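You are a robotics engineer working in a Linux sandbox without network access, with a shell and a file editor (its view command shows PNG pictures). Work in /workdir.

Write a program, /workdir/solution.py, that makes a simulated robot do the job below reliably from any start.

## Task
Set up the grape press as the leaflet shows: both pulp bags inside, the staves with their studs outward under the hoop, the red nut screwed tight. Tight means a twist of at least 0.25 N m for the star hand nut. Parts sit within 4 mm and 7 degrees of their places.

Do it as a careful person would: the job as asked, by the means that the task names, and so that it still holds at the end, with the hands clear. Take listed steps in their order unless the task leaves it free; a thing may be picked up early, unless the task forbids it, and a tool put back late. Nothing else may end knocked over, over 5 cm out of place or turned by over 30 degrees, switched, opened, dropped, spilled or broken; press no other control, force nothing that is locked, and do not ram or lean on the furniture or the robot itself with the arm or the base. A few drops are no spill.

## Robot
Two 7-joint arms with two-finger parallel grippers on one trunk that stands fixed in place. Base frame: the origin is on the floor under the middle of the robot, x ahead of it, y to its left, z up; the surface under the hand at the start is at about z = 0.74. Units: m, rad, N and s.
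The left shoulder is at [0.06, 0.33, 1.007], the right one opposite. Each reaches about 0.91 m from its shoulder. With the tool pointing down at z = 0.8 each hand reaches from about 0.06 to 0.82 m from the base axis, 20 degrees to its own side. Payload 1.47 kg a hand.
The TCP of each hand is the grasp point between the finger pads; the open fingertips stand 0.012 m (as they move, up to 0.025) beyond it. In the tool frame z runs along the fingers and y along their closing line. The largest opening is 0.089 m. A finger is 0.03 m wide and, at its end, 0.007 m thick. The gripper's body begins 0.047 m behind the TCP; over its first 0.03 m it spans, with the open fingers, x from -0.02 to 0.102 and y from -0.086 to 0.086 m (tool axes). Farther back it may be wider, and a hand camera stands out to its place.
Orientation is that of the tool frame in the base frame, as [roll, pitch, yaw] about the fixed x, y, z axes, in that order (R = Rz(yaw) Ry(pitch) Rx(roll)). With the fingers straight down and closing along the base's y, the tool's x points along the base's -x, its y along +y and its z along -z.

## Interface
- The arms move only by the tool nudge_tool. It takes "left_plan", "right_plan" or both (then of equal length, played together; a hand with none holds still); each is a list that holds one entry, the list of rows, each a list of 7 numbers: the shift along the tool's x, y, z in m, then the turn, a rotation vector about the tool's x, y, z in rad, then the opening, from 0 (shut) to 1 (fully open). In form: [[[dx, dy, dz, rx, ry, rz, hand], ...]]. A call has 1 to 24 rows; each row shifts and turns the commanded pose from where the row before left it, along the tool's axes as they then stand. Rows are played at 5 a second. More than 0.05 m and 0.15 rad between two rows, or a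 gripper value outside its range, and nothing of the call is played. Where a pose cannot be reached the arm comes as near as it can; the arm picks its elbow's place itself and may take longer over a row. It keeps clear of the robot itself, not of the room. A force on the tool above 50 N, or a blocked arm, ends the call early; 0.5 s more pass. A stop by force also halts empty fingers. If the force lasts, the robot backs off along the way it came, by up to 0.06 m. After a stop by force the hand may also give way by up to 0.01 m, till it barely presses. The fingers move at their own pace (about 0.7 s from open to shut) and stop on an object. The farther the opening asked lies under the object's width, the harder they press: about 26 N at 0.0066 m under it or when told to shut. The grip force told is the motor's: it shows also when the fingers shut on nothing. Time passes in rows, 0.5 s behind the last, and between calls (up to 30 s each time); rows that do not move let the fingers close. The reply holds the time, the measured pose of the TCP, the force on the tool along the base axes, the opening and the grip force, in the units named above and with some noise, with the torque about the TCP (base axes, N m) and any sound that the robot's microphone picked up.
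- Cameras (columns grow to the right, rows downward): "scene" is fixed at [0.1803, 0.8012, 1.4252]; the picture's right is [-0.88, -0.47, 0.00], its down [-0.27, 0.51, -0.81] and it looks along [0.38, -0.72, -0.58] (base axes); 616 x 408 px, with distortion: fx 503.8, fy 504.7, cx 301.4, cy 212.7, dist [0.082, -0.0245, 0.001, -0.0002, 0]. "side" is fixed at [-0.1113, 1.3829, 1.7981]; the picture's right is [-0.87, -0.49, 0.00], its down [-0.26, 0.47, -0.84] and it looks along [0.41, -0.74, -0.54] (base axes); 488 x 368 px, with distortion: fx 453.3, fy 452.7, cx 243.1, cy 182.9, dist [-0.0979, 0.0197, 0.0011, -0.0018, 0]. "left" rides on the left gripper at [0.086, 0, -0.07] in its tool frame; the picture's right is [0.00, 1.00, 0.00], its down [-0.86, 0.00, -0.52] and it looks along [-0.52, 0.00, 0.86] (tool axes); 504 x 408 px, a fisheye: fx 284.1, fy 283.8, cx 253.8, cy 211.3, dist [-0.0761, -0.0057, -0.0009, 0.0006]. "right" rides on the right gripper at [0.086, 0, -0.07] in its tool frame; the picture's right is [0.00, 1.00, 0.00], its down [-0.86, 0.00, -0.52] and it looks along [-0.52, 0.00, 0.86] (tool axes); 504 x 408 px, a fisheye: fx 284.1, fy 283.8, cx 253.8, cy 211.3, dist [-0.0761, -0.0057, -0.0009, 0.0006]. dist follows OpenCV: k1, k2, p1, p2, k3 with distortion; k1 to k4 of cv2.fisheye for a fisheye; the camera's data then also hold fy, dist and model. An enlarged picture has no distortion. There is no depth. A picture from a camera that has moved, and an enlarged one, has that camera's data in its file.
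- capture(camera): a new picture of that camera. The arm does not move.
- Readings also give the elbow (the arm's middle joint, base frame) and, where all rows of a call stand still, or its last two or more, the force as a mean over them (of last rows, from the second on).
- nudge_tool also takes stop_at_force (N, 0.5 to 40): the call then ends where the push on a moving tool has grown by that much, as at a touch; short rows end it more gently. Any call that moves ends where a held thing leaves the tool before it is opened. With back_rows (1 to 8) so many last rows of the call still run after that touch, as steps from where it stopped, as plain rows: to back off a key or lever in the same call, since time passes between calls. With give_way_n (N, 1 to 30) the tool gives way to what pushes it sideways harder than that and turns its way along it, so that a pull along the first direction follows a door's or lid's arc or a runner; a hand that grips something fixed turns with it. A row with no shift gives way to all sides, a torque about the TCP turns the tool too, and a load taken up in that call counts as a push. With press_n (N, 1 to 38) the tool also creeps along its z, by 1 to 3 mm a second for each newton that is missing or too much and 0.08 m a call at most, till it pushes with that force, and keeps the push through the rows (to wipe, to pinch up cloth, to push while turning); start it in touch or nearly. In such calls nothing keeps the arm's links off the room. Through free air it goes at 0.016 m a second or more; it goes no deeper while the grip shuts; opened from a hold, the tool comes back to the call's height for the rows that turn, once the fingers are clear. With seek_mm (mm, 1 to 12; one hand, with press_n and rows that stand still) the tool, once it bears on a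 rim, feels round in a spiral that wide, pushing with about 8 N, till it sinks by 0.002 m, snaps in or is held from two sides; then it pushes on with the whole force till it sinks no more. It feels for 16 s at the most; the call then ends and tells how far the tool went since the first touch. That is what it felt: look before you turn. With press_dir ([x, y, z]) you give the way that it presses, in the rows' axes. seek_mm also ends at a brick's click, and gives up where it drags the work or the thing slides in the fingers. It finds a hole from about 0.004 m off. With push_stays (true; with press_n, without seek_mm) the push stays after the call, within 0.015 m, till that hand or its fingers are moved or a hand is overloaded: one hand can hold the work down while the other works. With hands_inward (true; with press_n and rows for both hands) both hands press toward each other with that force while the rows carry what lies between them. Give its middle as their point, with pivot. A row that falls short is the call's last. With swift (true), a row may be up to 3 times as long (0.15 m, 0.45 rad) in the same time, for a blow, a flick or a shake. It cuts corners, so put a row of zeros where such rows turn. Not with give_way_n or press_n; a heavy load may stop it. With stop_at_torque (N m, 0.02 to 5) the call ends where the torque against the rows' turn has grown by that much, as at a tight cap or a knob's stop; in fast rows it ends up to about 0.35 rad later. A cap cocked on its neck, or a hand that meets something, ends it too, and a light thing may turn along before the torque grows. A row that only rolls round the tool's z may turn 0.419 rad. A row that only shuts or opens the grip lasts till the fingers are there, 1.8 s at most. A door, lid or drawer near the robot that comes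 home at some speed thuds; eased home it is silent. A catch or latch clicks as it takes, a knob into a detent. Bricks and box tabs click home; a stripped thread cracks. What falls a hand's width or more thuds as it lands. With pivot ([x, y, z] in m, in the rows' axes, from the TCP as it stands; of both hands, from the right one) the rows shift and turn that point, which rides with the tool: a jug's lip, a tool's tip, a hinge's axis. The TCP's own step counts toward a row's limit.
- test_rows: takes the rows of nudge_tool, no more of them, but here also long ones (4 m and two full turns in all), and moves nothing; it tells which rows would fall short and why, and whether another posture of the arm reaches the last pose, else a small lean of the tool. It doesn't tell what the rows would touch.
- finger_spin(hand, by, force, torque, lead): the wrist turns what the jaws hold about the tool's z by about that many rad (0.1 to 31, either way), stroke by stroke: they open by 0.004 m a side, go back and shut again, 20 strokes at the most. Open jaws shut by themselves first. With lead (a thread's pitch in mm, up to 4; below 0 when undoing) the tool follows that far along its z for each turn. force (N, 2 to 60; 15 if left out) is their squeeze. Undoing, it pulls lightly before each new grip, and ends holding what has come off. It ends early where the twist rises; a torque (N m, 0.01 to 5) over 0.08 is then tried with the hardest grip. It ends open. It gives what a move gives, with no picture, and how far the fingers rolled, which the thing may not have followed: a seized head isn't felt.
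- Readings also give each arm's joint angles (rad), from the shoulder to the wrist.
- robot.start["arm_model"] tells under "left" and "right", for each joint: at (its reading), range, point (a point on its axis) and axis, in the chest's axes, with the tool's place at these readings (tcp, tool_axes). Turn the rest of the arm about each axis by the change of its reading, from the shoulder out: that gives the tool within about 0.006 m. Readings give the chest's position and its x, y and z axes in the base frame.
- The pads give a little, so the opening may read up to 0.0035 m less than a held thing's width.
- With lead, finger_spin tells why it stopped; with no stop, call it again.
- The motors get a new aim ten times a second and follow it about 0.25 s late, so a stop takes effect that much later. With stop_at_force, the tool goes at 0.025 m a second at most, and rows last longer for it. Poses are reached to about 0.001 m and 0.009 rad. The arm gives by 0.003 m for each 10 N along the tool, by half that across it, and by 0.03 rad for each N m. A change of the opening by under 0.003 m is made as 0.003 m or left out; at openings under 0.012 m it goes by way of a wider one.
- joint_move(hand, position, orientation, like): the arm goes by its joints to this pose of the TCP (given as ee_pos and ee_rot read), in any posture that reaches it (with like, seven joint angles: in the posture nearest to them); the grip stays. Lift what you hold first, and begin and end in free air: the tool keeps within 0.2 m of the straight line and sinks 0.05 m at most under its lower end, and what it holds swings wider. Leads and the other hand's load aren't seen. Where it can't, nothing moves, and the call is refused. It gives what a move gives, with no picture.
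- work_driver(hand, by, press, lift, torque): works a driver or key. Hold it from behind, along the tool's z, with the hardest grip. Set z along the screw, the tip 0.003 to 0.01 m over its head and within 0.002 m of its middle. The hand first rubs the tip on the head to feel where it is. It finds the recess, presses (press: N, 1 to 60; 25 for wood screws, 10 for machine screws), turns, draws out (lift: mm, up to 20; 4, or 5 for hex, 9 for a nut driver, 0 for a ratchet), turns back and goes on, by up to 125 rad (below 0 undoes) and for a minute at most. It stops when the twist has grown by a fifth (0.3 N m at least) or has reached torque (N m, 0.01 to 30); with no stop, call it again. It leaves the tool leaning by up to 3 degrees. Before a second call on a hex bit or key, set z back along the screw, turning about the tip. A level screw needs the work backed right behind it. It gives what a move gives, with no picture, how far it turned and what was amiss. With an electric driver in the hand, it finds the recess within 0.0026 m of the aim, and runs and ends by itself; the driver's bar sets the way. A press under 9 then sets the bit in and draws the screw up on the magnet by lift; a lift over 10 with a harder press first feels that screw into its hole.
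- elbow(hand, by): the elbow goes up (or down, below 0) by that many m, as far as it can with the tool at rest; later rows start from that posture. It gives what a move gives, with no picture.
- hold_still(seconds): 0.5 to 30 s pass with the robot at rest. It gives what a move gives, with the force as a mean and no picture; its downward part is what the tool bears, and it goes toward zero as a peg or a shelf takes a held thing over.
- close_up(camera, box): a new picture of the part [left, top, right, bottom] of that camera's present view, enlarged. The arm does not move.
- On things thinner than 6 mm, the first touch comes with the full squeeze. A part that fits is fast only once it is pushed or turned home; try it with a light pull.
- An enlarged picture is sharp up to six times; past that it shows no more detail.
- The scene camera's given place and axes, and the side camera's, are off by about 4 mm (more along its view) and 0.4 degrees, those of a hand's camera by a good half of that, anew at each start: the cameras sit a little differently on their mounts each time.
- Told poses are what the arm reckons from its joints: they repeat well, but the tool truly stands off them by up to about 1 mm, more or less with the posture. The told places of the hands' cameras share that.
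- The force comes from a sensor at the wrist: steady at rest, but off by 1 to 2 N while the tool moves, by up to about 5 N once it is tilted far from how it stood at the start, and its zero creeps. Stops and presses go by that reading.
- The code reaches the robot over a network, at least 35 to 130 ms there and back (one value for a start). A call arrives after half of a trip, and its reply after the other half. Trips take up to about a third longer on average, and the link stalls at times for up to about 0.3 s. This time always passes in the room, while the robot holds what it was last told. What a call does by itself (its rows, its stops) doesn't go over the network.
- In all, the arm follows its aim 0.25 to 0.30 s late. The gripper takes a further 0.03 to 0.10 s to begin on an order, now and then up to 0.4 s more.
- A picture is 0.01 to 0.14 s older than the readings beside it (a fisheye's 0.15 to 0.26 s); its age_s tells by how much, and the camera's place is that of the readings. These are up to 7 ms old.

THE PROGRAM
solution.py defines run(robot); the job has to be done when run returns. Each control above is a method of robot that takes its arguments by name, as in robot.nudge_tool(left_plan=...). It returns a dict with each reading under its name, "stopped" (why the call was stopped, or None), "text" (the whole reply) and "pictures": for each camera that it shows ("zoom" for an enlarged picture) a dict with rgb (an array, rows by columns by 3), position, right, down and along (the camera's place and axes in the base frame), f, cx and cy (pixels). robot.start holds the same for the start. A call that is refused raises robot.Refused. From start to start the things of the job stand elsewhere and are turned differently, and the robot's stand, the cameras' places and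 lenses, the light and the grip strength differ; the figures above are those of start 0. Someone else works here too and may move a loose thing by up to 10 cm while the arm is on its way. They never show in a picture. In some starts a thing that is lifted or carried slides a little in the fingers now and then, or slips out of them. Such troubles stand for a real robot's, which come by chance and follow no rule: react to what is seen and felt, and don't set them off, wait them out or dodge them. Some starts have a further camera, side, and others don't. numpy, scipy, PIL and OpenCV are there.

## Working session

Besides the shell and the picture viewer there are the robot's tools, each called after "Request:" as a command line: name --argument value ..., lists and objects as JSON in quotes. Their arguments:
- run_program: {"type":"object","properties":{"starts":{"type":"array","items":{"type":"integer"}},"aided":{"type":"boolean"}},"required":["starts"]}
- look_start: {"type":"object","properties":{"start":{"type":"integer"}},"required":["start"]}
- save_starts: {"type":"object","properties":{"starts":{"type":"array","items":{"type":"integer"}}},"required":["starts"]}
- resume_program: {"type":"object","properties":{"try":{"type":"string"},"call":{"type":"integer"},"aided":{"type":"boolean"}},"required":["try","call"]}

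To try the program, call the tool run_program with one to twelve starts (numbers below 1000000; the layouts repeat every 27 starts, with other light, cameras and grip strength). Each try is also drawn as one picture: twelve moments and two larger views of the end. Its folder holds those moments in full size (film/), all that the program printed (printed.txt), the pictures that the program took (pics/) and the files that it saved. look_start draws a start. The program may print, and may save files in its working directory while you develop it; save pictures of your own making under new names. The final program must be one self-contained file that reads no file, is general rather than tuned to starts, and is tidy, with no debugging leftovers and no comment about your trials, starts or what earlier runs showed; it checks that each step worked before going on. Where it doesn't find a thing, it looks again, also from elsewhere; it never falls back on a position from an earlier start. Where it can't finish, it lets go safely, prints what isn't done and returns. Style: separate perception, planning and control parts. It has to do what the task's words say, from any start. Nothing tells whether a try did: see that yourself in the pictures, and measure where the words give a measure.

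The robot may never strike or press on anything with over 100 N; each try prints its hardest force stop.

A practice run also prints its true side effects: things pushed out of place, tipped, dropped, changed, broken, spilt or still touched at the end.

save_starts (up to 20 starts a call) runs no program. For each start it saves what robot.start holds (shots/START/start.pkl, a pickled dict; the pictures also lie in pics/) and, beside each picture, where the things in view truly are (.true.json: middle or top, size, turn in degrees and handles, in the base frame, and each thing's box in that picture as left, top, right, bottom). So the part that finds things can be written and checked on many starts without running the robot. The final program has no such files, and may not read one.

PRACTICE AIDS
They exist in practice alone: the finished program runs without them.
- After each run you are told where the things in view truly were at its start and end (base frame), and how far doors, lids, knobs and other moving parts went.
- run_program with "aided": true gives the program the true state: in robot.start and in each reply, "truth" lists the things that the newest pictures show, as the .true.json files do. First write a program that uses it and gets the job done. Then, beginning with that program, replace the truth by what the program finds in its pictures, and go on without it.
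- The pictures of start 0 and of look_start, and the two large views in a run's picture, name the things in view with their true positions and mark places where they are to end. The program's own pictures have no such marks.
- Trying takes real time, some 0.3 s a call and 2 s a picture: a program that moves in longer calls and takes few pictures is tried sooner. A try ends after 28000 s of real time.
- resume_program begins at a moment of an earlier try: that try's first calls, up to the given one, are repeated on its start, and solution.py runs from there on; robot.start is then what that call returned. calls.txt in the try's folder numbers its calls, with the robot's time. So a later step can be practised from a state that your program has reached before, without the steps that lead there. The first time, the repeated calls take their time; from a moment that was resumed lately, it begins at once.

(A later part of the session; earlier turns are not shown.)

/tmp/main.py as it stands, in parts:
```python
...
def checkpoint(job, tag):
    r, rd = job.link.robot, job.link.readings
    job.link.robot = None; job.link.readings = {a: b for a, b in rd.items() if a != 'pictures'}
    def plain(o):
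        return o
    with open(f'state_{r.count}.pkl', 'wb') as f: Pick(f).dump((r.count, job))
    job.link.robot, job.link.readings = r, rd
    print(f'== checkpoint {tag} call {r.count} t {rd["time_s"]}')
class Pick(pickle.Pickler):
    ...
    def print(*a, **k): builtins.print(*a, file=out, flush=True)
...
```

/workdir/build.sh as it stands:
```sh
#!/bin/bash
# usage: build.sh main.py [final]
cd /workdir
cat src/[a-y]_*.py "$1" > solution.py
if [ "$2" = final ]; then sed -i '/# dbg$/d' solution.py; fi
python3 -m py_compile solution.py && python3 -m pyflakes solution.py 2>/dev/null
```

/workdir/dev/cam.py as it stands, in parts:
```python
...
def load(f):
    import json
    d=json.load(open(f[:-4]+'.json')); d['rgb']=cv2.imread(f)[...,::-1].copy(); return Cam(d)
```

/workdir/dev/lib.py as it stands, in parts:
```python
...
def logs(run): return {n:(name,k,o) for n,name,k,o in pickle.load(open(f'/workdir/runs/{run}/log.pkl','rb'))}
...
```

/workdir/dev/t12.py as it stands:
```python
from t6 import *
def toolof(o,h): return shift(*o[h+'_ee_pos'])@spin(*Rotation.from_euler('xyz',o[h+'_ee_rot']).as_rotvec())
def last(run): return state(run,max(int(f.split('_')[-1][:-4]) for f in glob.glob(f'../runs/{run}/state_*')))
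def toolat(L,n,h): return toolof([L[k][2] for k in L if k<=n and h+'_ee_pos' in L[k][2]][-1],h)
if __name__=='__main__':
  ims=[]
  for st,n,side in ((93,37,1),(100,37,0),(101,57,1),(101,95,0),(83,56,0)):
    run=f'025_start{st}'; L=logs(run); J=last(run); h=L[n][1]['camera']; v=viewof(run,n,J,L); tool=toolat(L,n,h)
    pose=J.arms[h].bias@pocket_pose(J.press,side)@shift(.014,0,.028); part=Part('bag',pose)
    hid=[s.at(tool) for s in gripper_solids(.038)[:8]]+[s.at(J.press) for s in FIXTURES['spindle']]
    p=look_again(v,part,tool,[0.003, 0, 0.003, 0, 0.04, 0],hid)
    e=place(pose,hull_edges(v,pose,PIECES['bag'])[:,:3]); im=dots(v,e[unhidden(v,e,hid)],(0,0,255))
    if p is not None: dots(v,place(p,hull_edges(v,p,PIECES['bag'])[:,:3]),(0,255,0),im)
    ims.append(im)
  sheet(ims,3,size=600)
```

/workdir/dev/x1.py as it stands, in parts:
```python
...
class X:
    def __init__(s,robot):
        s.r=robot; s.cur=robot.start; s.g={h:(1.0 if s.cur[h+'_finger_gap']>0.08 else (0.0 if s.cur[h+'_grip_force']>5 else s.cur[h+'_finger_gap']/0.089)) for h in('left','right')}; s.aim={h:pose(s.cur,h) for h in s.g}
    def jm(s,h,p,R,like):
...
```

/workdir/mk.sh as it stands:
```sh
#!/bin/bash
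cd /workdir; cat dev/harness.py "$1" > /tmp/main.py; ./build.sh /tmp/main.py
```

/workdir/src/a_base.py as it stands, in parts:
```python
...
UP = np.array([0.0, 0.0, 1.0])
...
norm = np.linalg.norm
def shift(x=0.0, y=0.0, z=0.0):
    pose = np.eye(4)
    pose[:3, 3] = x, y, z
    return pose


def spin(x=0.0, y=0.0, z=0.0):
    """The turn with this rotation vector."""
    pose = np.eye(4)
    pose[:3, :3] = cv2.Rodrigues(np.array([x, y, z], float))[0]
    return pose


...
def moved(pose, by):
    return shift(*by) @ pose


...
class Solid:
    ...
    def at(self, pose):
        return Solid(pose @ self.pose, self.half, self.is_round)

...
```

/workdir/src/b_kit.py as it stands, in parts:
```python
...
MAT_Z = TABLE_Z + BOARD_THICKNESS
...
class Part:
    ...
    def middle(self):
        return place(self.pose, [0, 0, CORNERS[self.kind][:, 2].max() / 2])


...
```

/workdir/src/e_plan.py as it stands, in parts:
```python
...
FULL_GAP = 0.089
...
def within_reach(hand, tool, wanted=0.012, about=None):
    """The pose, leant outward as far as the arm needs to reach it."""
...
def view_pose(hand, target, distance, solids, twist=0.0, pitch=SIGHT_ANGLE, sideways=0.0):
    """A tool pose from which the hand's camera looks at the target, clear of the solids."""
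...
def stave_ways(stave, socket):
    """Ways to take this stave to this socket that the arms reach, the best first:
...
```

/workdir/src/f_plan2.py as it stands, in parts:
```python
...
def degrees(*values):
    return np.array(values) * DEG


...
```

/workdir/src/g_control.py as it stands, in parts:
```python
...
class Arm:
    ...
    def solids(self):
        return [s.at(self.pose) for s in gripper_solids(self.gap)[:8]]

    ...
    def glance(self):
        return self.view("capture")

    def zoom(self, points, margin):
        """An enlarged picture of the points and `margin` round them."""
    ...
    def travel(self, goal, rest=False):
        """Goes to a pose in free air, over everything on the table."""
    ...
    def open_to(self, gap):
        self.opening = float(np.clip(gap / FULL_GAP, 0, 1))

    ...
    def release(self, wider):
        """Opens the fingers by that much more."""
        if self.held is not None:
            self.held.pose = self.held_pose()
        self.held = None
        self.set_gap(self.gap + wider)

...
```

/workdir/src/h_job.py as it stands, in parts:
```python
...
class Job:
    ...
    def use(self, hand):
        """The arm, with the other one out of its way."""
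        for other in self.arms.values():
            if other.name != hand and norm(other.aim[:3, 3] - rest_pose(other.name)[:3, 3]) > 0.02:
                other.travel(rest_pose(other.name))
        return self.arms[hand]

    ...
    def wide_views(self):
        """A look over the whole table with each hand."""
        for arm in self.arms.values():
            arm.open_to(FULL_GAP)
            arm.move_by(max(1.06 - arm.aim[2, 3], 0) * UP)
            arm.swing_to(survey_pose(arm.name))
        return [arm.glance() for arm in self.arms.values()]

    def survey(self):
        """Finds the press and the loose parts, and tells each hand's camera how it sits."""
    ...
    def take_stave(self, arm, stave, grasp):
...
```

```bash
cd /workdir/dev; cat > t13.py <<'E'
from t12 import *
for st in (83,89,93):
    run=f'026_start{st}'; L=logs(run); ks=[k for k in L if 'left the tool' in str(L[k][2].get('stopped'))]
    for k in range(ks[0]-3,ks[0]+1):
        name,kw,o=L[k]; h='left' if 'left_plan' in kw else 'right' if 'right_plan' in kw else None
        if h: print(st,k,name,h,len(kw[h+'_plan'][0]),o['time_s'],o[h+'_ee_pos'],o[h+'_finger_gap'],o[h+'_grip_force'],o[h+'_force'],o['stopped'],[ (a,b) for a,b in o.items() if 'sound' in a])
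        else: print(st,k,name)
    print(np.array(L[ks[0]][1][h+'_plan'][0]).round(3)[:12,:6].tolist())
    print(L[ks[0]][2]['text'][-260:].replace('\n',' | '))
E
python3 t13.py; cd ..; for s in 83 89 93; do ls runs/026_start$s/pics | tail -3; done; python3 dev/mont.py v/a.png 3 620 0 $(for s in 83 89 93; do ls runs/026_start$s/pics/* | grep png | tail -3; done); cat dev/mont.py
```

```text
83 74 nudge_tool left 2 140.1 [0.8025, -0.0079, 0.7981] 0.0624 0.1 [-0.2, 0.3, -0.3] None []
83 75 nudge_tool left 1 141.8 [0.8021, -0.0082, 0.7979] 0.0452 25.6 [0.0, 0.3, -0.6] None []
83 76 nudge_tool left 1 142.6 [0.8011, -0.0069, 0.8224] 0.0452 25.7 [-0.8, 0.1, -3.8] None []
83 77 nudge_tool left 24 145.1 [0.7713, -0.0086, 0.9799] 0.0 19.7 [0.0, 0.0, -0.7] stopped in row 8 (left hand): the held thing left the tool; the commanded pose is now the measured one []
[[0.019, -0.007, -0.032, 0.006, 0.005, 0.003], [0.019, -0.007, -0.032, 0.013, 0.011, 0.005], [0.02, -0.008, -0.032, 0.019, 0.016, 0.008], [0.02, -0.008, -0.031, 0.025, 0.022, 0.01], [-0.0, 0.0, 0.0, 0.0, 0.0, -0.0], [-0.001, 0.011, -0.004, -0.019, -0.043, -0.059], [-0.002, 0.011, -0.004, -0.019, -0.043, -0.059], [-0.005, 0.022, -0.007, 0.026, -0.025, -0.094], [-0.008, 0.022, -0.007, 0.028, -0.023, -0.093], [-0.01, 0.021, -0.008, 0.031, -0.019, -0.093], [-0.012, 0.019, -0.008, 0.032, -0.016, -0.092], [-0.014, 0.018, -0.008, 0.034, -0.013, -0.091]]
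urn about the tool's z of: [2.269, -4.189] | chest position: [0.0, -0.0001, 1.0069] | chest axes: [[1.0, 0.0, 0.0], [0.0, 1.0, 0.0], [0.0, 0.0, 1.0]] | heard: thud | stopped in row 8 (left hand): the held thing left the tool; the commanded pose is now the measured one
89 203 close_up
89 204 nudge_tool right 1 379.8 [0.69, -0.0023, 0.8585] 0.0281 0.1 [-0.1, -0.3, -0.2] None []
89 205 nudge_tool right 1 381.0 [0.6891, -0.0028, 0.8588] 0.0099 27.6 [-0.3, -0.4, 1.5] None []
89 206 nudge_tool right 1 382.0 [0.6899, -0.003, 0.8806] 0.0 22.6 [-0.5, -0.1, -0.2] stopped in row 1 (right hand): the held thing left the tool; the commanded pose is now the measured one []
[[-0.0, 0.0, -0.022, 0.0, -0.0, 0.0]]
allow a turn about the tool's z of: [1.222, -5.236] | chest position: [-0.0001, 0.0001, 1.007] | chest axes: [[1.0, 0.0, 0.0], [0.0, 1.0, 0.0], [0.0, 0.0, 1.0]] | stopped in row 1 (right hand): the held thing left the tool; the commanded pose is now the measured one
93 99 nudge_tool left 1 178.1 [0.5799, 0.1858, 0.8584] 0.0276 0.0 [0.2, 0.0, 0.4] None []
93 100 nudge_tool left 1 179.2 [0.5799, 0.1859, 0.8585] 0.01 27.6 [0.3, 0.0, 0.6] None []
93 101 nudge_tool left 1 180.2 [0.5799, 0.1854, 0.8808] 0.01 27.9 [0.3, 0.0, 0.2] None []
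93 102 nudge_tool left 24 181.9 [0.5846, 0.1801, 1.0391] 0.0 22.5 [0.2, 0.1, 0.3] stopped in row 6 (left hand): the held thing left the tool; the commanded pose is now the measured one []
[[0.0, 0.0, -0.039, 0.0, -0.0, 0.0], [0.0, 0.0, -0.039, -0.0, 0.0, 0.0], [0.0, 0.0, -0.039, -0.0, 0.0, 0.0], [0.0, 0.0, -0.039, -0.0, 0.0, 0.0], [0.0, 0.0, 0.0, -0.0, 0.0, 0.0], [-0.006, 0.006, 0.0, -0.003, 0.006, 0.125], [-0.005, 0.007, -0.0, -0.002, 0.007, 0.125], [-0.004, 0.007, -0.0, -0.002, 0.007, 0.124], [-0.003, 0.008, -0.0, -0.001, 0.007, 0.124], [-0.002, 0.008, -0.0, 0.0, 0.007, 0.124], [-0.001, 0.009, -0.0, 0.001, 0.007, 0.124], [-0.0, 0.009, -0.0, 0.002, 0.007, 0.124]]
tool's z of: [4.887, -1.222] | chest position: [0.0, -0.0001, 1.0071] | chest axes: [[1.0, 0.0001, 0.0001], [-0.0001, 1.0, 0.0], [-0.0001, 0.0, 1.0]] | heard: thud | stopped in row 6 (left hand): the held thing left the tool; the commanded pose is now the measured one
330_right.png
331_scene.json
331_scene.png
247_right.png
248_scene.json
248_scene.png
129_right.png
130_scene.json
130_scene.png
import sys,cv2,numpy as np,glob
# usage: mont.py out cols size rot files...
out,cols,size,rot=sys.argv[1],int(sys.argv[2]),int(sys.argv[3]),int(sys.argv[4])
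ims=[]
for f in sys.argv[5:]:
    x=cv2.imread(f)
    if rot: x=cv2.rotate(x,cv2.ROTATE_180)
    s=size/max(x.shape[:2]); x=cv2.resize(x,None,fx=s,fy=s,interpolation=cv2.INTER_CUBIC if s>1 else cv2.INTER_AREA)
    cv2.putText(x,f.split('/')[-1][:-4],(3,14),0,0.5,(0,255,255),1)
    ims.append(x)
H=max(i.shape[0] for i in ims);W=max(i.shape[1] for i in ims)
rows=(len(ims)+cols-1)//cols
M=np.zeros((rows*H,cols*W,3),np.uint8)
for k,x in enumerate(ims): M[k//cols*H:k//cols*H+x.shape[0],k%cols*W:k%cols*W+x.shape[1]]=x
cv2.imwrite(out,M)
```

View /workdir/v/a.png

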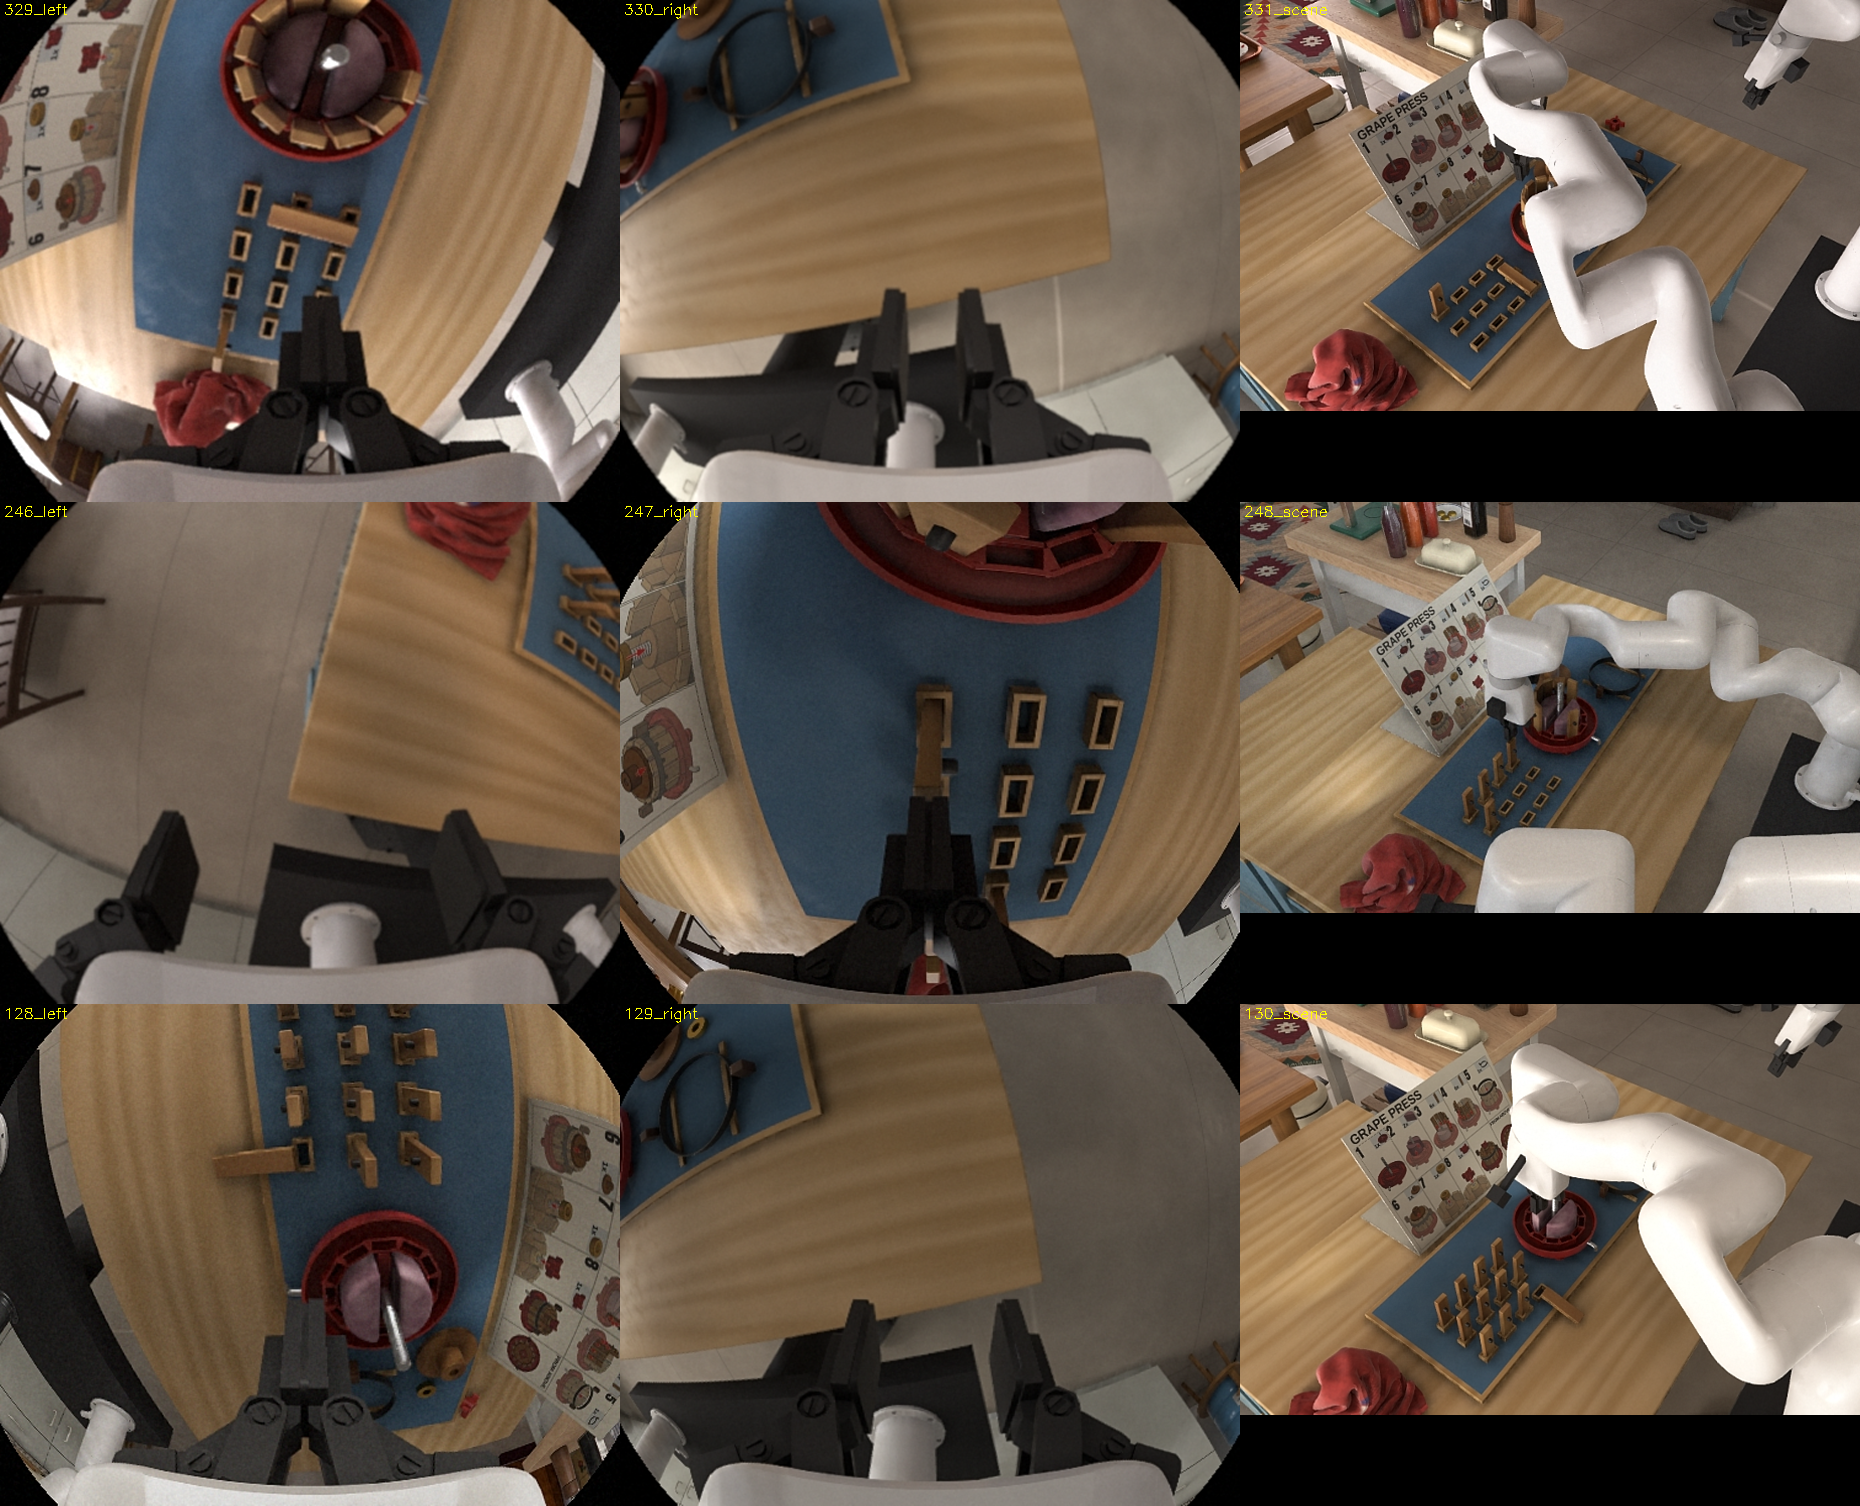

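```bash
cd /workdir; for s in 83 89; do echo == $s; grep -e "home" -e wiggle -e "probe.*True" -e SETB -e recognise -e "way " -e "put down" -e elsewhere runs/026_start$s/dbg.txt | cut -c1-130; done; for s in 100 104; do echo == $s; sed -n '/checkpoint the staves/,$p' runs/026_start$s/dbg.txt | grep -v -e checkpoint -e elbow | cut -c1-130; done
```

```text
== 83
   recognise bag [0.7718 0.2483 0.7529] yaw 34.1 tilt 0.0 mis 0.28
[49s #30] way bag staging left cost 1.6 lean [10, 10]
[69s #38] put down [-0.0004 -0.0013  0.0018] [-0.9  0.3  0.1]
   recognise bag [ 0.4697 -0.0096  0.7399] yaw 61.0 tilt 0.0 mis 0.37
[88s #48] way bag exact left cost 1.1 lean [20, 20]
   recognise bag [ 0.8045 -0.012   0.7516] yaw 9.0 tilt 0.0 mis 0.35
[131s #70] way bag staging left cost 7.4 lean [32, 30]
[145s #77] SETBACK the bag slips out of the fingers
[155s #81]   elsewhere bag 0.036
   recognise bag [ 0.8158 -0.0124  0.7514] yaw 19.5 tilt 0.0 mis 0.67
[162s #85] way bag staging left cost 7.3 lean [32, 30]
[183s #94] put down [-0.0034  0.0002  0.0013] [ 0.1 -0.6 -0.7]
   recognise bag [ 0.4717 -0.0174  0.7392] yaw 87.8 tilt 0.0 mis 0.29
[196s #102] way bag exact right cost 1.2 lean [20, 20]
[254s #132] home [  0.3   1.2 -10. ] True [-0.8  2.1 -0.4]
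[286s #148] home [  0.4  -0.6 -10.2] True [0.5 0.5 0.7]
[315s #163] home [ -0.1   0.2 -13.7] True [-0.2 -0.1  0.5]
[348s #180] home [ -0.1  -0.3 -13.4] True [-0.3 -0.3  0.4]
[376s #196] home [ 0.6  0.3 -8.9] True [-0.1 -0.6  1.1]
[402s #210] home [ -0.5  -0.6 -13.9] True [0.1 0.2 0.4]
[430s #225] home [ -0.3   0.1 -13.8] True [ 0.3 -1.5  0.4]
[452s #239] probe [-2.7  2.3  7.2] [0.2 0.4 7.1] [ 1.3 -0.7  6.9] True [-0.4  0.   0.2]
[458s #242] wiggle [ 3.1 -1.9  7.1] [-0.5 -0.2  2.3]
[466s #249] home [-1.6 -0.4 -8.6] True [0.6 0.9 0.6]
[492s #264] home [  0.1   0.6 -14. ] True [-0.3  0.   0.3]
[515s #278] home [  0.    0.2 -14. ] True [0.  0.  0.1]
== 89
   recognise bag [0.8426 0.1572 0.751 ] yaw -147.9 tilt 14.9 mis 0.25
[50s #30] way bag staging left cost 11.3 lean [32, 40]
[69s #38] put down [-0.0001 -0.0004  0.0069] [-0.7  0.7 -0.8]
   recognise bag [ 0.4628 -0.106   0.7405] yaw -151.2 tilt 0.0 mis 0.27
[87s #48] way bag exact left cost 1.1 lean [20, 20]
   recognise bag [0.7648 0.0147 0.7523] yaw -4.3 tilt 0.0 mis 0.35
[124s #69] way bag exact right cost 7.3 lean [32, 32]
[175s #97] home [ -0.1  -1.2 -12.4] True [ 0.1 -0.3  0.6]
[203s #113] home [  0.   -0.3 -14.2] True [ 0.  -0.2  0.4]
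[233s #127] home [ -0.1  -0.5 -12.9] True [-0.2  0.5  0.8]
[264s #141] probe [-2.7  1.4  4. ] [ 0.4 -0.1  3.5] [0.2 0.3 2.3] True [ 0.  -0.4  0.6]
[270s #144] wiggle [-0.3  0.2 -1.9] [-0.6  1.1 -0.8]
[276s #150] probe [ 0.4 -0.6  3.6] [-0.1 -0.4  3.9] [-0.6  0.7  0.3] True [ 0.   0.6 -0.1]
[282s #153] wiggle [ 0.1 -0.5 -8.1] [-0.5  0.7  0.5]
[284s #154] home [ -0.2  -0.4 -13.6] True [ 0.2 -0.1  0.4]
[312s #168] home [ -0.1   0.7 -13.7] True [-0.3 -0.4  0.4]
[342s #184] home [ -0.3  -0.3 -14. ] True [-0.4 -0.5  0.2]
[368s #198] home [ -0.4   0.1 -14. ] True [-0.2 -0.1  0.4]
== 100
   recognise hoop [ 0.5702 -0.2599  0.7601] yaw -0.1 tilt 0.0 mis 0.41
[465s #258] way hoop exact right cost 0.0 lean [0, 0]
   again hoop [ 0.5  0.2 -0. ] [-0.  0.  0.] mis 0.39
   grip hoop 0.018 28.1 [-1.  -0.2  0. ]
   again hoop [ 1.6 -0.  -0.8] [ 0.  -0.1  0. ] mis 0.55
[478s #267]   pan [-0.2  0.3] 0.87
[486s #271]   lowered [ 0.3  0.3 -1.9] [-0.3 -1.   1.3] [0.03 0.07 0.01]
   again hoop [-1.3  2.2 -0. ] [0.  0.  0.1] mis 0.68
[489s #275] placed True
   recognise plate [ 0.7215 -0.1988  0.7517] yaw -0.0 tilt 0.0 mis 0.11
[496s #280] way plate exact right cost 0.0 lean [0, 0]
   again plate [ 0.1  0.2 -0. ] [-0.  0.  0.] mis 0.04
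   grip plate 0.042 27.9 [-0.1 -0.1 -0.1]
   again plate [-0.1 -0.   0.4] [ 0.  -0.1 -0. ] mis 0.31
[509s #289]   pan [-0.1 -0.3] 0.99
[522s #294]   lowered [ 0.3 -0.3 -0.1] [ 0.3 -0.1  0.2] [0.   0.01 0.01]
   again plate [-0.8  0.3  0. ] [ 0. -0. -0.] mis 1.1
[525s #298] placed True
   recognise washer [ 0.8293 -0.3087  0.7397] yaw 5.8 tilt 0.0 mis 0.0
[533s #303] way washer exact right cost 1.1 lean [16, 16]
   again washer [-0.2  0.2  0. ] [-0.  0. -0.] mis 0.24
   grip washer 0.0336 27.9 [ 0.  -0.4  0.1]
   again washer [ 0.5 -0.   0.2] [ 0.  -0.3  0. ] mis 0.74
[549s #312]   pan [-0.  -0.3] 0.97
[557s #316]   lowered [-0.5  0.4 -0.5] [ 0.1 -0.2  0.7] [0.01 0.   0.01]
   again washer [-0.2  0.   0. ] [-0.  0.  0.] mis 0.38
[560s #320] placed True
   recognise nut [ 0.7241 -0.454   0.7391] yaw 17.2 tilt 0.0 mis 0.32
[568s #325] way nut exact right cost 0.0 lean [0, 0]
   again nut [ 0.6  0.1 -0. ] [-0.  -0.   0.1] mis 0.43
   grip nut 0.0408 27.2 [-0.3  0.5  6.3]
   again nut [-1.5 -0.   4.2] [ 0.  -0.2  0. ] mis 0.68
[582s #334]   pan [-0.2 -0.4] 1.0
[588s #338]   lowered [-0.3 -0.7 12.1] [-1.  -0.9 -2. ] [0.02 0.06 0.  ]
[652s #339] screwed 18.151 False 19.7 [ 0.6041 -0.0204  0.9399]
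[715s #340] screwed 15.882 False 3.8 [ 0.6057 -0.0196  0.9358]
   SPIN the twist at the wrist rose to the torque asked for
[759s #341] screwed 6.318 True -2.5 [ 0.6046 -0.0197  0.9333]
   again nut [ 0.  -0.  -1.4] [ 0.   0.  -0.5] mis 0.95
[761s #344] placed False
ALL DONE
== 104
   recognise hoop [ 0.6166 -0.2528  0.7605] yaw -0.4 tilt 0.0 mis 0.34
[552s #283] way hoop exact right cost 0.0 lean [0, 0]
   again hoop [ 1.4  0.3 -0. ] [-0.   0.   0.3] mis 0.51
   grip hoop 0.018 23.2 [ 0.  -0.2  0.6]
   again hoop [ 1.1 -0.  -0.1] [ 0.  -0.8  0. ] mis 0.47
[566s #292]   pan [0.2 0.1] 0.79
[574s #296]   lowered [ 0.7 -0.3 -1.8] [-0.3 -0.5  1.4] [0.02 0.16 0.04]
   again hoop [-0.   0.8 -0. ] [-0.   0.   0.2] mis 0.7
[577s #300] placed True
   recognise plate [ 0.7666 -0.1729  0.7519] yaw -0.0 tilt 0.0 mis 0.14
[584s #305] way plate exact right cost 0.2 lean [8, 8]
   again plate [ 0.2  0.3 -0. ] [-0. -0.  0.] mis 0.2
   grip plate 0.0404 23.2 [-0.2 -0.2  0.1]
   again plate [-0.2 -0.   0.9] [-0.   0.1 -0. ] mis 0.41
[599s #314]   pan [-0.4 -0.2] 0.96
[610s #317]   lowered [-1.  -0.2 -0.8] [ 0.  -0.1  0.7] [0.04 0.05 0.  ]
   again plate [ 0.3 -0.2  0. ] [-0.  0.  0.] mis 0.45
[614s #321] placed True
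   recognise washer [ 0.8104 -0.4142  0.7506] yaw 0.5 tilt 40.7 mis 0.06
[622s #326] way washer staging right cost 2.9 lean [21, 30]
   again washer [ 0.2 -0.5 -0. ] [ 0.  -0.  -0.7] mis 0.74
   grip washer 0.0328 22.6 [-0.6 -0.7  0.6]
[644s #334] put down [-0.0015  0.0015  0.0011] [-0.3 -0.4  1.1]
   recognise washer [ 0.485  -0.0144  0.7405] yaw -18.5 tilt 0.0 mis 0.05
[654s #341] way washer exact right cost 0.0 lean [0, 0]
   again washer [ 0.8  0.5 -0. ] [ 0. -0.  0.] mis 0.62
   grip washer 0.0336 22.5 [ 0.3 -0.1  0.3]
   again washer [-0.5  0.   2.2] [-0.  -0.6  0. ] mis 1.18
[668s #350]   pan [-0.1 -0.4] 0.98
[674s #354]   lowered [ 0.   0.4 25.7] [ 0.2 -0.2 -0.6] [ 0.03  0.02 -0.01]
[681s #356]   lowered [-0.3 -0.3 -1.6] [-0.1 -0.2  0.3] [ 0.03  0.01 -0.01]
   again washer [1.  0.1 0. ] [-0.  0. -0.] mis 0.33
[684s #360] placed True
   recognise nut [ 0.7071 -0.4198  0.7475] yaw 40.9 tilt 30.2 mis 0.26
[692s #365] way nut staging right cost 1.1 lean [20, 10]
   again nut [-0.5 -0.8 -0. ] [-0.   0.  -0.3] mis 0.92
   recognise nut [ 0.7071 -0.4199  0.7473] yaw 40.8 tilt 30.5 mis 0.26
[710s #373] way nut staging right cost 1.1 lean [21, 10]
   again nut [-0.1 -0.7 -0. ] [ 0.   0.  -0.3] mis 0.87
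   grip nut 0.0452 22.3 [ 0.4 -0.2  0.7]
[736s #382] put down [-0.0009 -0.001   0.0002] [0.1 0.  0.1]
   recognise nut [ 0.4822 -0.0114  0.7397] yaw 0.5 tilt 0.0 mis 0.67
[746s #389] way nut exact right cost 0.0 lean [0, 0]
   again nut [ 0.1  0.3 -0. ] [-0.  0. -0.] mis 0.71
   grip nut 0.0452 22.0 [0.2 0.  0.1]
   again nut [ 0.3 -0.   1.2] [ 0.  -0.1  0. ] mis 1.1
[760s #398]   pan [-0.3 -0.2] 1.0
[766s #402]   lowered [-0.2 -1.3 11.2] [-2.9 -3.2  0.2] [ 0.14 -0.04 -0.02]
[831s #403] screwed 18.151 False 17.2 [ 0.6518 -0.0123  0.931 ]
[894s #404] screwed 15.882 False 1.3 [ 0.6512 -0.0127  0.9277]
   SPIN the twist at the wrist rose to the torque asked for
[935s #405] screwed 3.595 True -2.3 [ 0.6512 -0.0125  0.9279]
   again nut [-0.   0.  -1.8] [-0.  -0.  -1.7] mis 1.1
[937s #408] placed False
ALL DONE
```

```bash
cd /workdir
cat > dev/m_e.py <<'E'
def main(robot):
    job = Job(robot); job.survey(); rng = np.random.default_rng(int(job.arms['left'].lens.focal[0] * 100)); job.found = []
    arm = job.use('left'); P = job.press
    drops = [(3, (0.002, 0.003, 0.18)), (4, (0.006, -0.002, 0.12)), (10, (0.003, 0.006, 0.18)), (0, None), (1, 'table')]
    for i, d in drops:
        stave = job.rack[i]
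        grasp = min((w for w in stave_ways(stave.pose, stave.pose) if w[1] == 'left'), key=lambda w: w[0])[2]
        job.take_stave(arm, stave, grasp)
        if d is None: at = P @ shift(*rng.uniform(-0.06, 0.06, 2), 0.18) @ spin(z=np.pi + rng.uniform(-1, 1))
        elif d == 'table': at = P @ shift(-0.2, rng.uniform(-0.05, 0.05), 0.05) @ spin(z=np.pi + rng.uniform(-1, 1)) @ spin(y=rng.choice([-0.3, 0.3]))
        else: at = moved(stave.pose, np.array(d) * [rng.choice([-1, 1]), rng.choice([-1, 1]), 1])
        arm.travel(within_reach('left', at @ arm.grasp, 0.004)); arm.release(0.03); arm.open_to(FULL_GAP); job.parts.remove(stave)
        where = at[:3, 3] * (1, 1, 0) + (MAT_Z + 0.01) * UP; rec = {'i': i, 'where': where, 'wide': [], 'near': []}
        for side in degrees(-18, 18):
            arm.travel(view_pose('left', where, 0.27, job.solids(), sideways=side), rest=True)
            arm.glance(); rec['wide'].append(robot.count)
        T = [t for t in job.link.readings['truth'] if 'stave' in t['name']] if isinstance(job.link.readings['truth'], list) else [t for t in job.link.readings['truth']['things'] if 'stave' in t['name']]
        known = [s.middle() for s in job.rack if s in job.parts] + [np.array(r['truth']['centre']) for r in job.found]
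        t = max(T, key=lambda t: min(norm(k - t['centre']) for k in known)); rec['truth'] = t; print(i, t)
        c = np.array(t['centre'])
        for side in degrees(18, -18):
            arm.travel(view_pose('left', c, 0.27, job.solids(), sideways=side), rest=True)
            arm.zoom(c[None], 0.075); rec['near'].append(robot.count)
        job.found.append(rec); checkpoint(job, 'drop')
    job.wide_views(); checkpoint(job, 'end')
E
./mk.sh dev/m_e.py; python3 -c "
import json,glob
t=json.load(open(glob.glob('/workdir/shots/5/pics/*scene.true.json')[0])); print(t.keys()); print(t['things'][1]); print(t['things'][4])"
```

```text
dict_keys(['time_s', 'things'])
{'name': 'grape pulp bag', 'centre': [0.777, 0.381, 0.76], 'size': [0.096, 0.04, 0.055], 'yaw': 0.0, 'tilt': 90, 'foot_top_z': [0.733, 0.786], 'box': [229, 350, 278, 394]}
{'name': 'press stave', 'centre': [0.576, 0.195, 0.799], 'size': [0.025, 0.018, 0.095], 'yaw': -90.0, 'tilt': 0, 'foot_top_z': [0.752, 0.847], 'box': [315, 239, 325, 267]}
```

Request:
run_program --starts '[84,85,87,91,97,99]' --aided true

```text
start 84: the program ran to its end; ended at 125 s after 73 calls; force stops 0; side effects: must stave is still touched; picture: runs/027_start84/film.png
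truly, at the start (base frame, m): grape press pan middle [0.595, -0.02, 0.831], turned -90.0 degrees; grape pulp bag middle [0.749, 0.306, 0.779], turned -167.0 degrees; grape pulp bag middle [0.708, 0.179, 0.779], turned 14.0 degrees; press stave middle [0.526, 0.3, 0.799], turned -90.0 degrees; press stave middle [0.526, 0.245, 0.799], turned -90.0 degrees; press stave middle [0.526, 0.19, 0.799], turned -90.0 degrees; press stave middle [0.526, 0.135, 0.799], turned -90.0 degrees; press stave middle [0.581, 0.3, 0.799], turned -90.0 degrees; press stave middle [0.581, 0.245, 0.799], turned -90.0 degrees; press stave middle [0.581, 0.19, 0.799], turned -90.0 degrees; press stave middle [0.581, 0.135, 0.799], turned -90.0 degrees; press stave middle [0.636, 0.3, 0.799], turned -90.0 degrees; press stave middle [0.636, 0.245, 0.799], turned -90.0 degrees; press stave middle [0.636, 0.19, 0.799], turned -90.0 degrees; press stave middle [0.636, 0.135, 0.799], turned -90.0 degrees; press hoop middle [0.57, -0.26, 0.778], turned -90.0 degrees
truly, at the end (base frame, m): grape press pan middle [0.595, -0.02, 0.831], turned -90.0 degrees; grape pulp bag middle [0.749, 0.306, 0.779], turned -166.0 degrees; grape pulp bag middle [0.708, 0.179, 0.779], turned 14.0 degrees; press stave middle [0.527, 0.344, 0.773], turned 90.0 degrees; press stave middle [0.526, 0.245, 0.799], turned -90.0 degrees; press stave middle [0.526, 0.19, 0.799], turned -90.0 degrees; press stave middle [0.519, 0.135, 0.799], turned -90.0 degrees; press stave middle [0.581, 0.3, 0.799], turned -90.0 degrees; press stave middle [0.581, 0.245, 0.799], turned -90.0 degrees; press stave middle [0.581, 0.19, 0.799], turned -90.0 degrees; press stave middle [0.553, 0.128, 0.798], turned -86.0 degrees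; press stave middle [0.636, 0.3, 0.799], turned -90.0 degrees; press stave middle [0.631, 0.221, 0.795], turned -84.0 degrees; press stave middle [0.638, 0.182, 0.801], turned -90.0 degrees; press stave middle [0.636, 0.135, 0.799], turned -90.0 degrees; press hoop middle [0.57, -0.26, 0.778], turned -90.0 degrees
<run_path>.Trouble: the fingers met something

start 85: the program ran to its end; ended at 131 s after 74 calls; force stops 0; side effects: must stave is still touched; picture: runs/027_start85/film.png
truly, at the start (base frame, m): grape press pan middle [0.645, -0.07, 0.831], turned -90.0 degrees; grape pulp bag middle [0.83, 0.236, 0.779], turned 136.0 degrees; grape pulp bag middle [0.782, 0.095, 0.779], turned -90.0 degrees; press stave middle [0.576, 0.25, 0.799], turned -90.0 degrees; press stave middle [0.576, 0.195, 0.799], turned -90.0 degrees; press stave middle [0.576, 0.14, 0.799], turned -90.0 degrees; press stave middle [0.576, 0.085, 0.799], turned -90.0 degrees; press stave middle [0.631, 0.25, 0.799], turned -90.0 degrees; press stave middle [0.631, 0.195, 0.799], turned -90.0 degrees; press stave middle [0.631, 0.14, 0.799], turned -90.0 degrees; press stave middle [0.631, 0.085, 0.799], turned -90.0 degrees; press stave middle [0.686, 0.25, 0.799], turned -90.0 degrees; press stave middle [0.686, 0.195, 0.799], turned -90.0 degrees; press stave middle [0.686, 0.14, 0.799], turned -90.0 degrees; press stave middle [0.686, 0.085, 0.799], turned -90.0 degrees; press hoop middle [0.62, -0.31, 0.778], turned -90.0 degrees
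truly, at the end (base frame, m): grape press pan middle [0.645, -0.07, 0.831], turned -90.0 degrees; grape pulp bag middle [0.83, 0.236, 0.779], turned 136.0 degrees; grape pulp bag middle [0.782, 0.095, 0.779], turned -90.0 degrees; press stave middle [0.576, 0.294, 0.773], turned 90.0 degrees; press stave middle [0.576, 0.195, 0.799], turned -90.0 degrees; press stave middle [0.576, 0.14, 0.799], turned -90.0 degrees; press stave middle [0.57, 0.085, 0.799], turned -90.0 degrees; press stave middle [0.631, 0.25, 0.799], turned -90.0 degrees; press stave middle [0.631, 0.195, 0.799], turned -90.0 degrees; press stave middle [0.631, 0.14, 0.799], turned -90.0 degrees; press stave middle [0.605, 0.086, 0.797], turned -90.0 degrees; press stave middle [0.686, 0.25, 0.799], turned -90.0 degrees; press stave middle [0.686, 0.173, 0.8], turned -90.0 degrees; press stave middle [0.686, 0.132, 0.801], turned -90.0 degrees; press stave middle [0.686, 0.085, 0.799], turned -90.0 degrees; press hoop middle [0.62, -0.31, 0.778], turned -90.0 degrees
<run_path>.Trouble: the fingers met something

start 87: the program ran to its end; ended at 135 s after 74 calls; force stops 0; side effects: must stave is still touched; picture: runs/027_start87/film.png
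truly, at the start (base frame, m): grape press pan middle [0.645, -0.07, 0.831], turned -90.0 degrees; grape pulp bag middle [0.811, 0.282, 0.779], turned -83.0 degrees; grape pulp bag middle [0.786, 0.129, 0.779], turned 2.0 degrees; press stave middle [0.576, 0.25, 0.799], turned -90.0 degrees; press stave middle [0.576, 0.195, 0.799], turned -90.0 degrees; press stave middle [0.576, 0.14, 0.799], turned -90.0 degrees; press stave middle [0.576, 0.085, 0.799], turned -90.0 degrees; press stave middle [0.631, 0.25, 0.799], turned -90.0 degrees; press stave middle [0.631, 0.195, 0.799], turned -90.0 degrees; press stave middle [0.631, 0.14, 0.799], turned -90.0 degrees; press stave middle [0.631, 0.085, 0.799], turned -90.0 degrees; press stave middle [0.686, 0.25, 0.799], turned -90.0 degrees; press stave middle [0.686, 0.195, 0.799], turned -90.0 degrees; press stave middle [0.686, 0.14, 0.799], turned -90.0 degrees; press stave middle [0.686, 0.085, 0.799], turned -90.0 degrees; press hoop middle [0.62, -0.31, 0.778], turned -90.0 degrees
truly, at the end (base frame, m): grape press pan middle [0.645, -0.07, 0.831], turned -90.0 degrees; grape pulp bag middle [0.811, 0.282, 0.779], turned -83.0 degrees; grape pulp bag middle [0.786, 0.129, 0.779], turned 2.0 degrees; press stave middle [0.577, 0.292, 0.773], turned 90.0 degrees; press stave middle [0.576, 0.195, 0.799], turned -90.0 degrees; press stave middle [0.576, 0.14, 0.799], turned -90.0 degrees; press stave middle [0.57, 0.085, 0.799], turned -90.0 degrees; press stave middle [0.631, 0.25, 0.799], turned -90.0 degrees; press stave middle [0.624, 0.195, 0.799], turned -90.0 degrees; press stave middle [0.631, 0.14, 0.799], turned -90.0 degrees; press stave middle [0.603, 0.08, 0.797], turned -86.0 degrees;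 press stave middle [0.686, 0.25, 0.799], turned -90.0 degrees; press stave middle [0.658, 0.187, 0.798], turned -84.0 degrees; press stave middle [0.686, 0.14, 0.799], turned -90.0 degrees; press stave middle [0.686, 0.085, 0.799], turned -90.0 degrees; press hoop middle [0.62, -0.31, 0.778], turned -90.0 degrees
<run_path>.Trouble: the fingers met something

start 91: the program ran to its end; ended at 132 s after 74 calls; force stops 0; side effects: must stave is still touched; picture: runs/027_start91/film.png
truly, at the start (base frame, m): grape press pan middle [0.645, -0.07, 0.831], turned -90.0 degrees; grape pulp bag middle [0.748, 0.29, 0.779], turned 114.0 degrees; grape pulp bag middle [0.802, 0.099, 0.779], turned -76.0 degrees; press stave middle [0.576, 0.25, 0.799], turned -90.0 degrees; press stave middle [0.576, 0.195, 0.799], turned -90.0 degrees; press stave middle [0.576, 0.14, 0.799], turned -90.0 degrees; press stave middle [0.576, 0.085, 0.799], turned -90.0 degrees; press stave middle [0.631, 0.25, 0.799], turned -90.0 degrees; press stave middle [0.631, 0.195, 0.799], turned -90.0 degrees; press stave middle [0.631, 0.14, 0.799], turned -90.0 degrees; press stave middle [0.631, 0.085, 0.799], turned -90.0 degrees; press stave middle [0.686, 0.25, 0.799], turned -90.0 degrees; press stave middle [0.686, 0.195, 0.799], turned -90.0 degrees; press stave middle [0.686, 0.14, 0.799], turned -90.0 degrees; press stave middle [0.686, 0.085, 0.799], turned -90.0 degrees; press hoop middle [0.62, -0.31, 0.778], turned -90.0 degrees
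truly, at the end (base frame, m): grape press pan middle [0.645, -0.07, 0.831], turned -90.0 degrees; grape pulp bag middle [0.748, 0.29, 0.779], turned 114.0 degrees; grape pulp bag middle [0.802, 0.099, 0.779], turned -76.0 degrees; press stave middle [0.578, 0.292, 0.773], turned 90.0 degrees; press stave middle [0.576, 0.195, 0.799], turned -90.0 degrees; press stave middle [0.576, 0.14, 0.799], turned -90.0 degrees; press stave middle [0.57, 0.085, 0.799], turned -90.0 degrees; press stave middle [0.631, 0.25, 0.799], turned -90.0 degrees; press stave middle [0.624, 0.194, 0.799], turned -90.0 degrees; press stave middle [0.631, 0.14, 0.799], turned -90.0 degrees; press stave middle [0.604, 0.085, 0.796], turned -90.0 degrees; press stave middle [0.686, 0.25, 0.799], turned -90.0 degrees; press stave middle [0.658, 0.188, 0.798], turned -82.0 degrees; press stave middle [0.686, 0.14, 0.799], turned -90.0 degrees; press stave middle [0.686, 0.085, 0.799], turned -90.0 degrees; press hoop middle [0.62, -0.31, 0.778], turned -90.0 degrees
<run_path>.Trouble: the fingers met something

start 97: the program ran to its end; ended at 184 s after 107 calls; force stops 0; side effects: none; picture: runs/027_start97/film.png
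truly, at the start (base frame, m): grape press pan middle [0.645, 0.13, 0.831], turned -90.0 degrees; grape pulp bag middle [0.819, 0.51, 0.779], turned -111.0 degrees; grape pulp bag middle [0.765, 0.296, 0.779], turned 169.0 degrees; press stave middle [0.576, 0.45, 0.799], turned -90.0 degrees; press stave middle [0.576, 0.395, 0.799], turned -90.0 degrees; press stave middle [0.576, 0.34, 0.799], turned -90.0 degrees; press stave middle [0.576, 0.285, 0.799], turned -90.0 degrees; press stave middle [0.631, 0.45, 0.799], turned -90.0 degrees; press stave middle [0.631, 0.395, 0.799], turned -90.0 degrees; press stave middle [0.631, 0.34, 0.799], turned -90.0 degrees; press stave middle [0.631, 0.285, 0.799], turned -90.0 degrees; press stave middle [0.686, 0.45, 0.799], turned -90.0 degrees; press stave middle [0.686, 0.395, 0.799], turned -90.0 degrees; press stave middle [0.686, 0.34, 0.799], turned -90.0 degrees; press stave middle [0.686, 0.285, 0.799], turned -90.0 degrees; press hoop middle [0.62, -0.11, 0.778], turned -90.0 degrees
truly, at the end (base frame, m): grape press pan middle [0.645, 0.13, 0.831], turned -90.0 degrees; grape pulp bag middle [0.819, 0.51, 0.779], turned -111.0 degrees; grape pulp bag middle [0.765, 0.296, 0.779], turned 169.0 degrees; press stave middle [0.544, 0.494, 0.761], turned -153.0 degrees; press stave middle [0.576, 0.395, 0.799], turned -90.0 degrees; press stave middle [0.421, 0.014, 0.752], turned -25.0 degrees; press stave middle [0.678, 0.155, 0.791], turned -161.0 degrees; press stave middle [0.631, 0.45, 0.799], turned -90.0 degrees; press stave middle [0.631, 0.395, 0.799], turned -90.0 degrees; press stave middle [0.631, 0.34, 0.799], turned -90.0 degrees; press stave middle [0.639, 0.287, 0.813], turned -90.0 degrees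; press stave middle [0.686, 0.45, 0.799], turned -90.0 degrees; press stave middle [0.692, 0.4, 0.813], turned -91.0 degrees; press stave middle [0.686, 0.34, 0.799], turned -90.0 degrees; press stave middle [0.686, 0.285, 0.799], turned -90.0 degrees; press hoop middle [0.62, -0.11, 0.778], turned -90.0 degrees
== checkpoint drop call 100 t 176.3
== checkpoint end call 107 t 183.3

start 99: the program ran to its end; ended at 122 s after 72 calls; force stops 0; side effects: must stave is still touched; picture: runs/027_start99/film.png
truly, at the start (base frame, m): grape press pan middle [0.595, 0.08, 0.831], turned -90.0 degrees; grape pulp bag middle [0.708, 0.369, 0.779], turned -90.0 degrees; grape pulp bag middle [0.745, 0.128, 0.779], turned 101.0 degrees; press stave middle [0.526, 0.4, 0.799], turned -90.0 degrees; press stave middle [0.526, 0.345, 0.799], turned -90.0 degrees; press stave middle [0.526, 0.29, 0.799], turned -90.0 degrees; press stave middle [0.526, 0.235, 0.799], turned -90.0 degrees; press stave middle [0.581, 0.4, 0.799], turned -90.0 degrees; press stave middle [0.581, 0.345, 0.799], turned -90.0 degrees; press stave middle [0.581, 0.29, 0.799], turned -90.0 degrees; press stave middle [0.581, 0.235, 0.799], turned -90.0 degrees; press stave middle [0.636, 0.4, 0.799], turned -90.0 degrees; press stave middle [0.636, 0.345, 0.799], turned -90.0 degrees; press stave middle [0.636, 0.29, 0.799], turned -90.0 degrees; press stave middle [0.636, 0.235, 0.799], turned -90.0 degrees; press hoop middle [0.57, -0.16, 0.778], turned -90.0 degrees
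truly, at the end (base frame, m): grape press pan middle [0.595, 0.08, 0.831], turned -90.0 degrees; grape pulp bag middle [0.708, 0.369, 0.779], turned -90.0 degrees; grape pulp bag middle [0.745, 0.128, 0.779], turned 101.0 degrees; press stave middle [0.506, 0.46, 0.761], turned -175.0 degrees; press stave middle [0.526, 0.345, 0.799], turned -90.0 degrees; press stave middle [0.526, 0.29, 0.799], turned -90.0 degrees; press stave middle [0.52, 0.235, 0.799], turned -90.0 degrees; press stave middle [0.581, 0.4, 0.799], turned -90.0 degrees; press stave middle [0.581, 0.345, 0.799], turned -90.0 degrees; press stave middle [0.581, 0.29, 0.799], turned -90.0 degrees; press stave middle [0.553, 0.225, 0.798], turned -82.0 degrees; press stave middle [0.636, 0.4, 0.799], turned -90.0 degrees; press stave middle [0.634, 0.352, 0.813], turned -91.0 degrees; press stave middle [0.636, 0.29, 0.799], turned -90.0 degrees; press stave middle [0.636, 0.235, 0.799], turned -90.0 degrees; press hoop middle [0.57, -0.16, 0.778], turned -90.0 degrees
<run_path>.Trouble: the fingers met something
```

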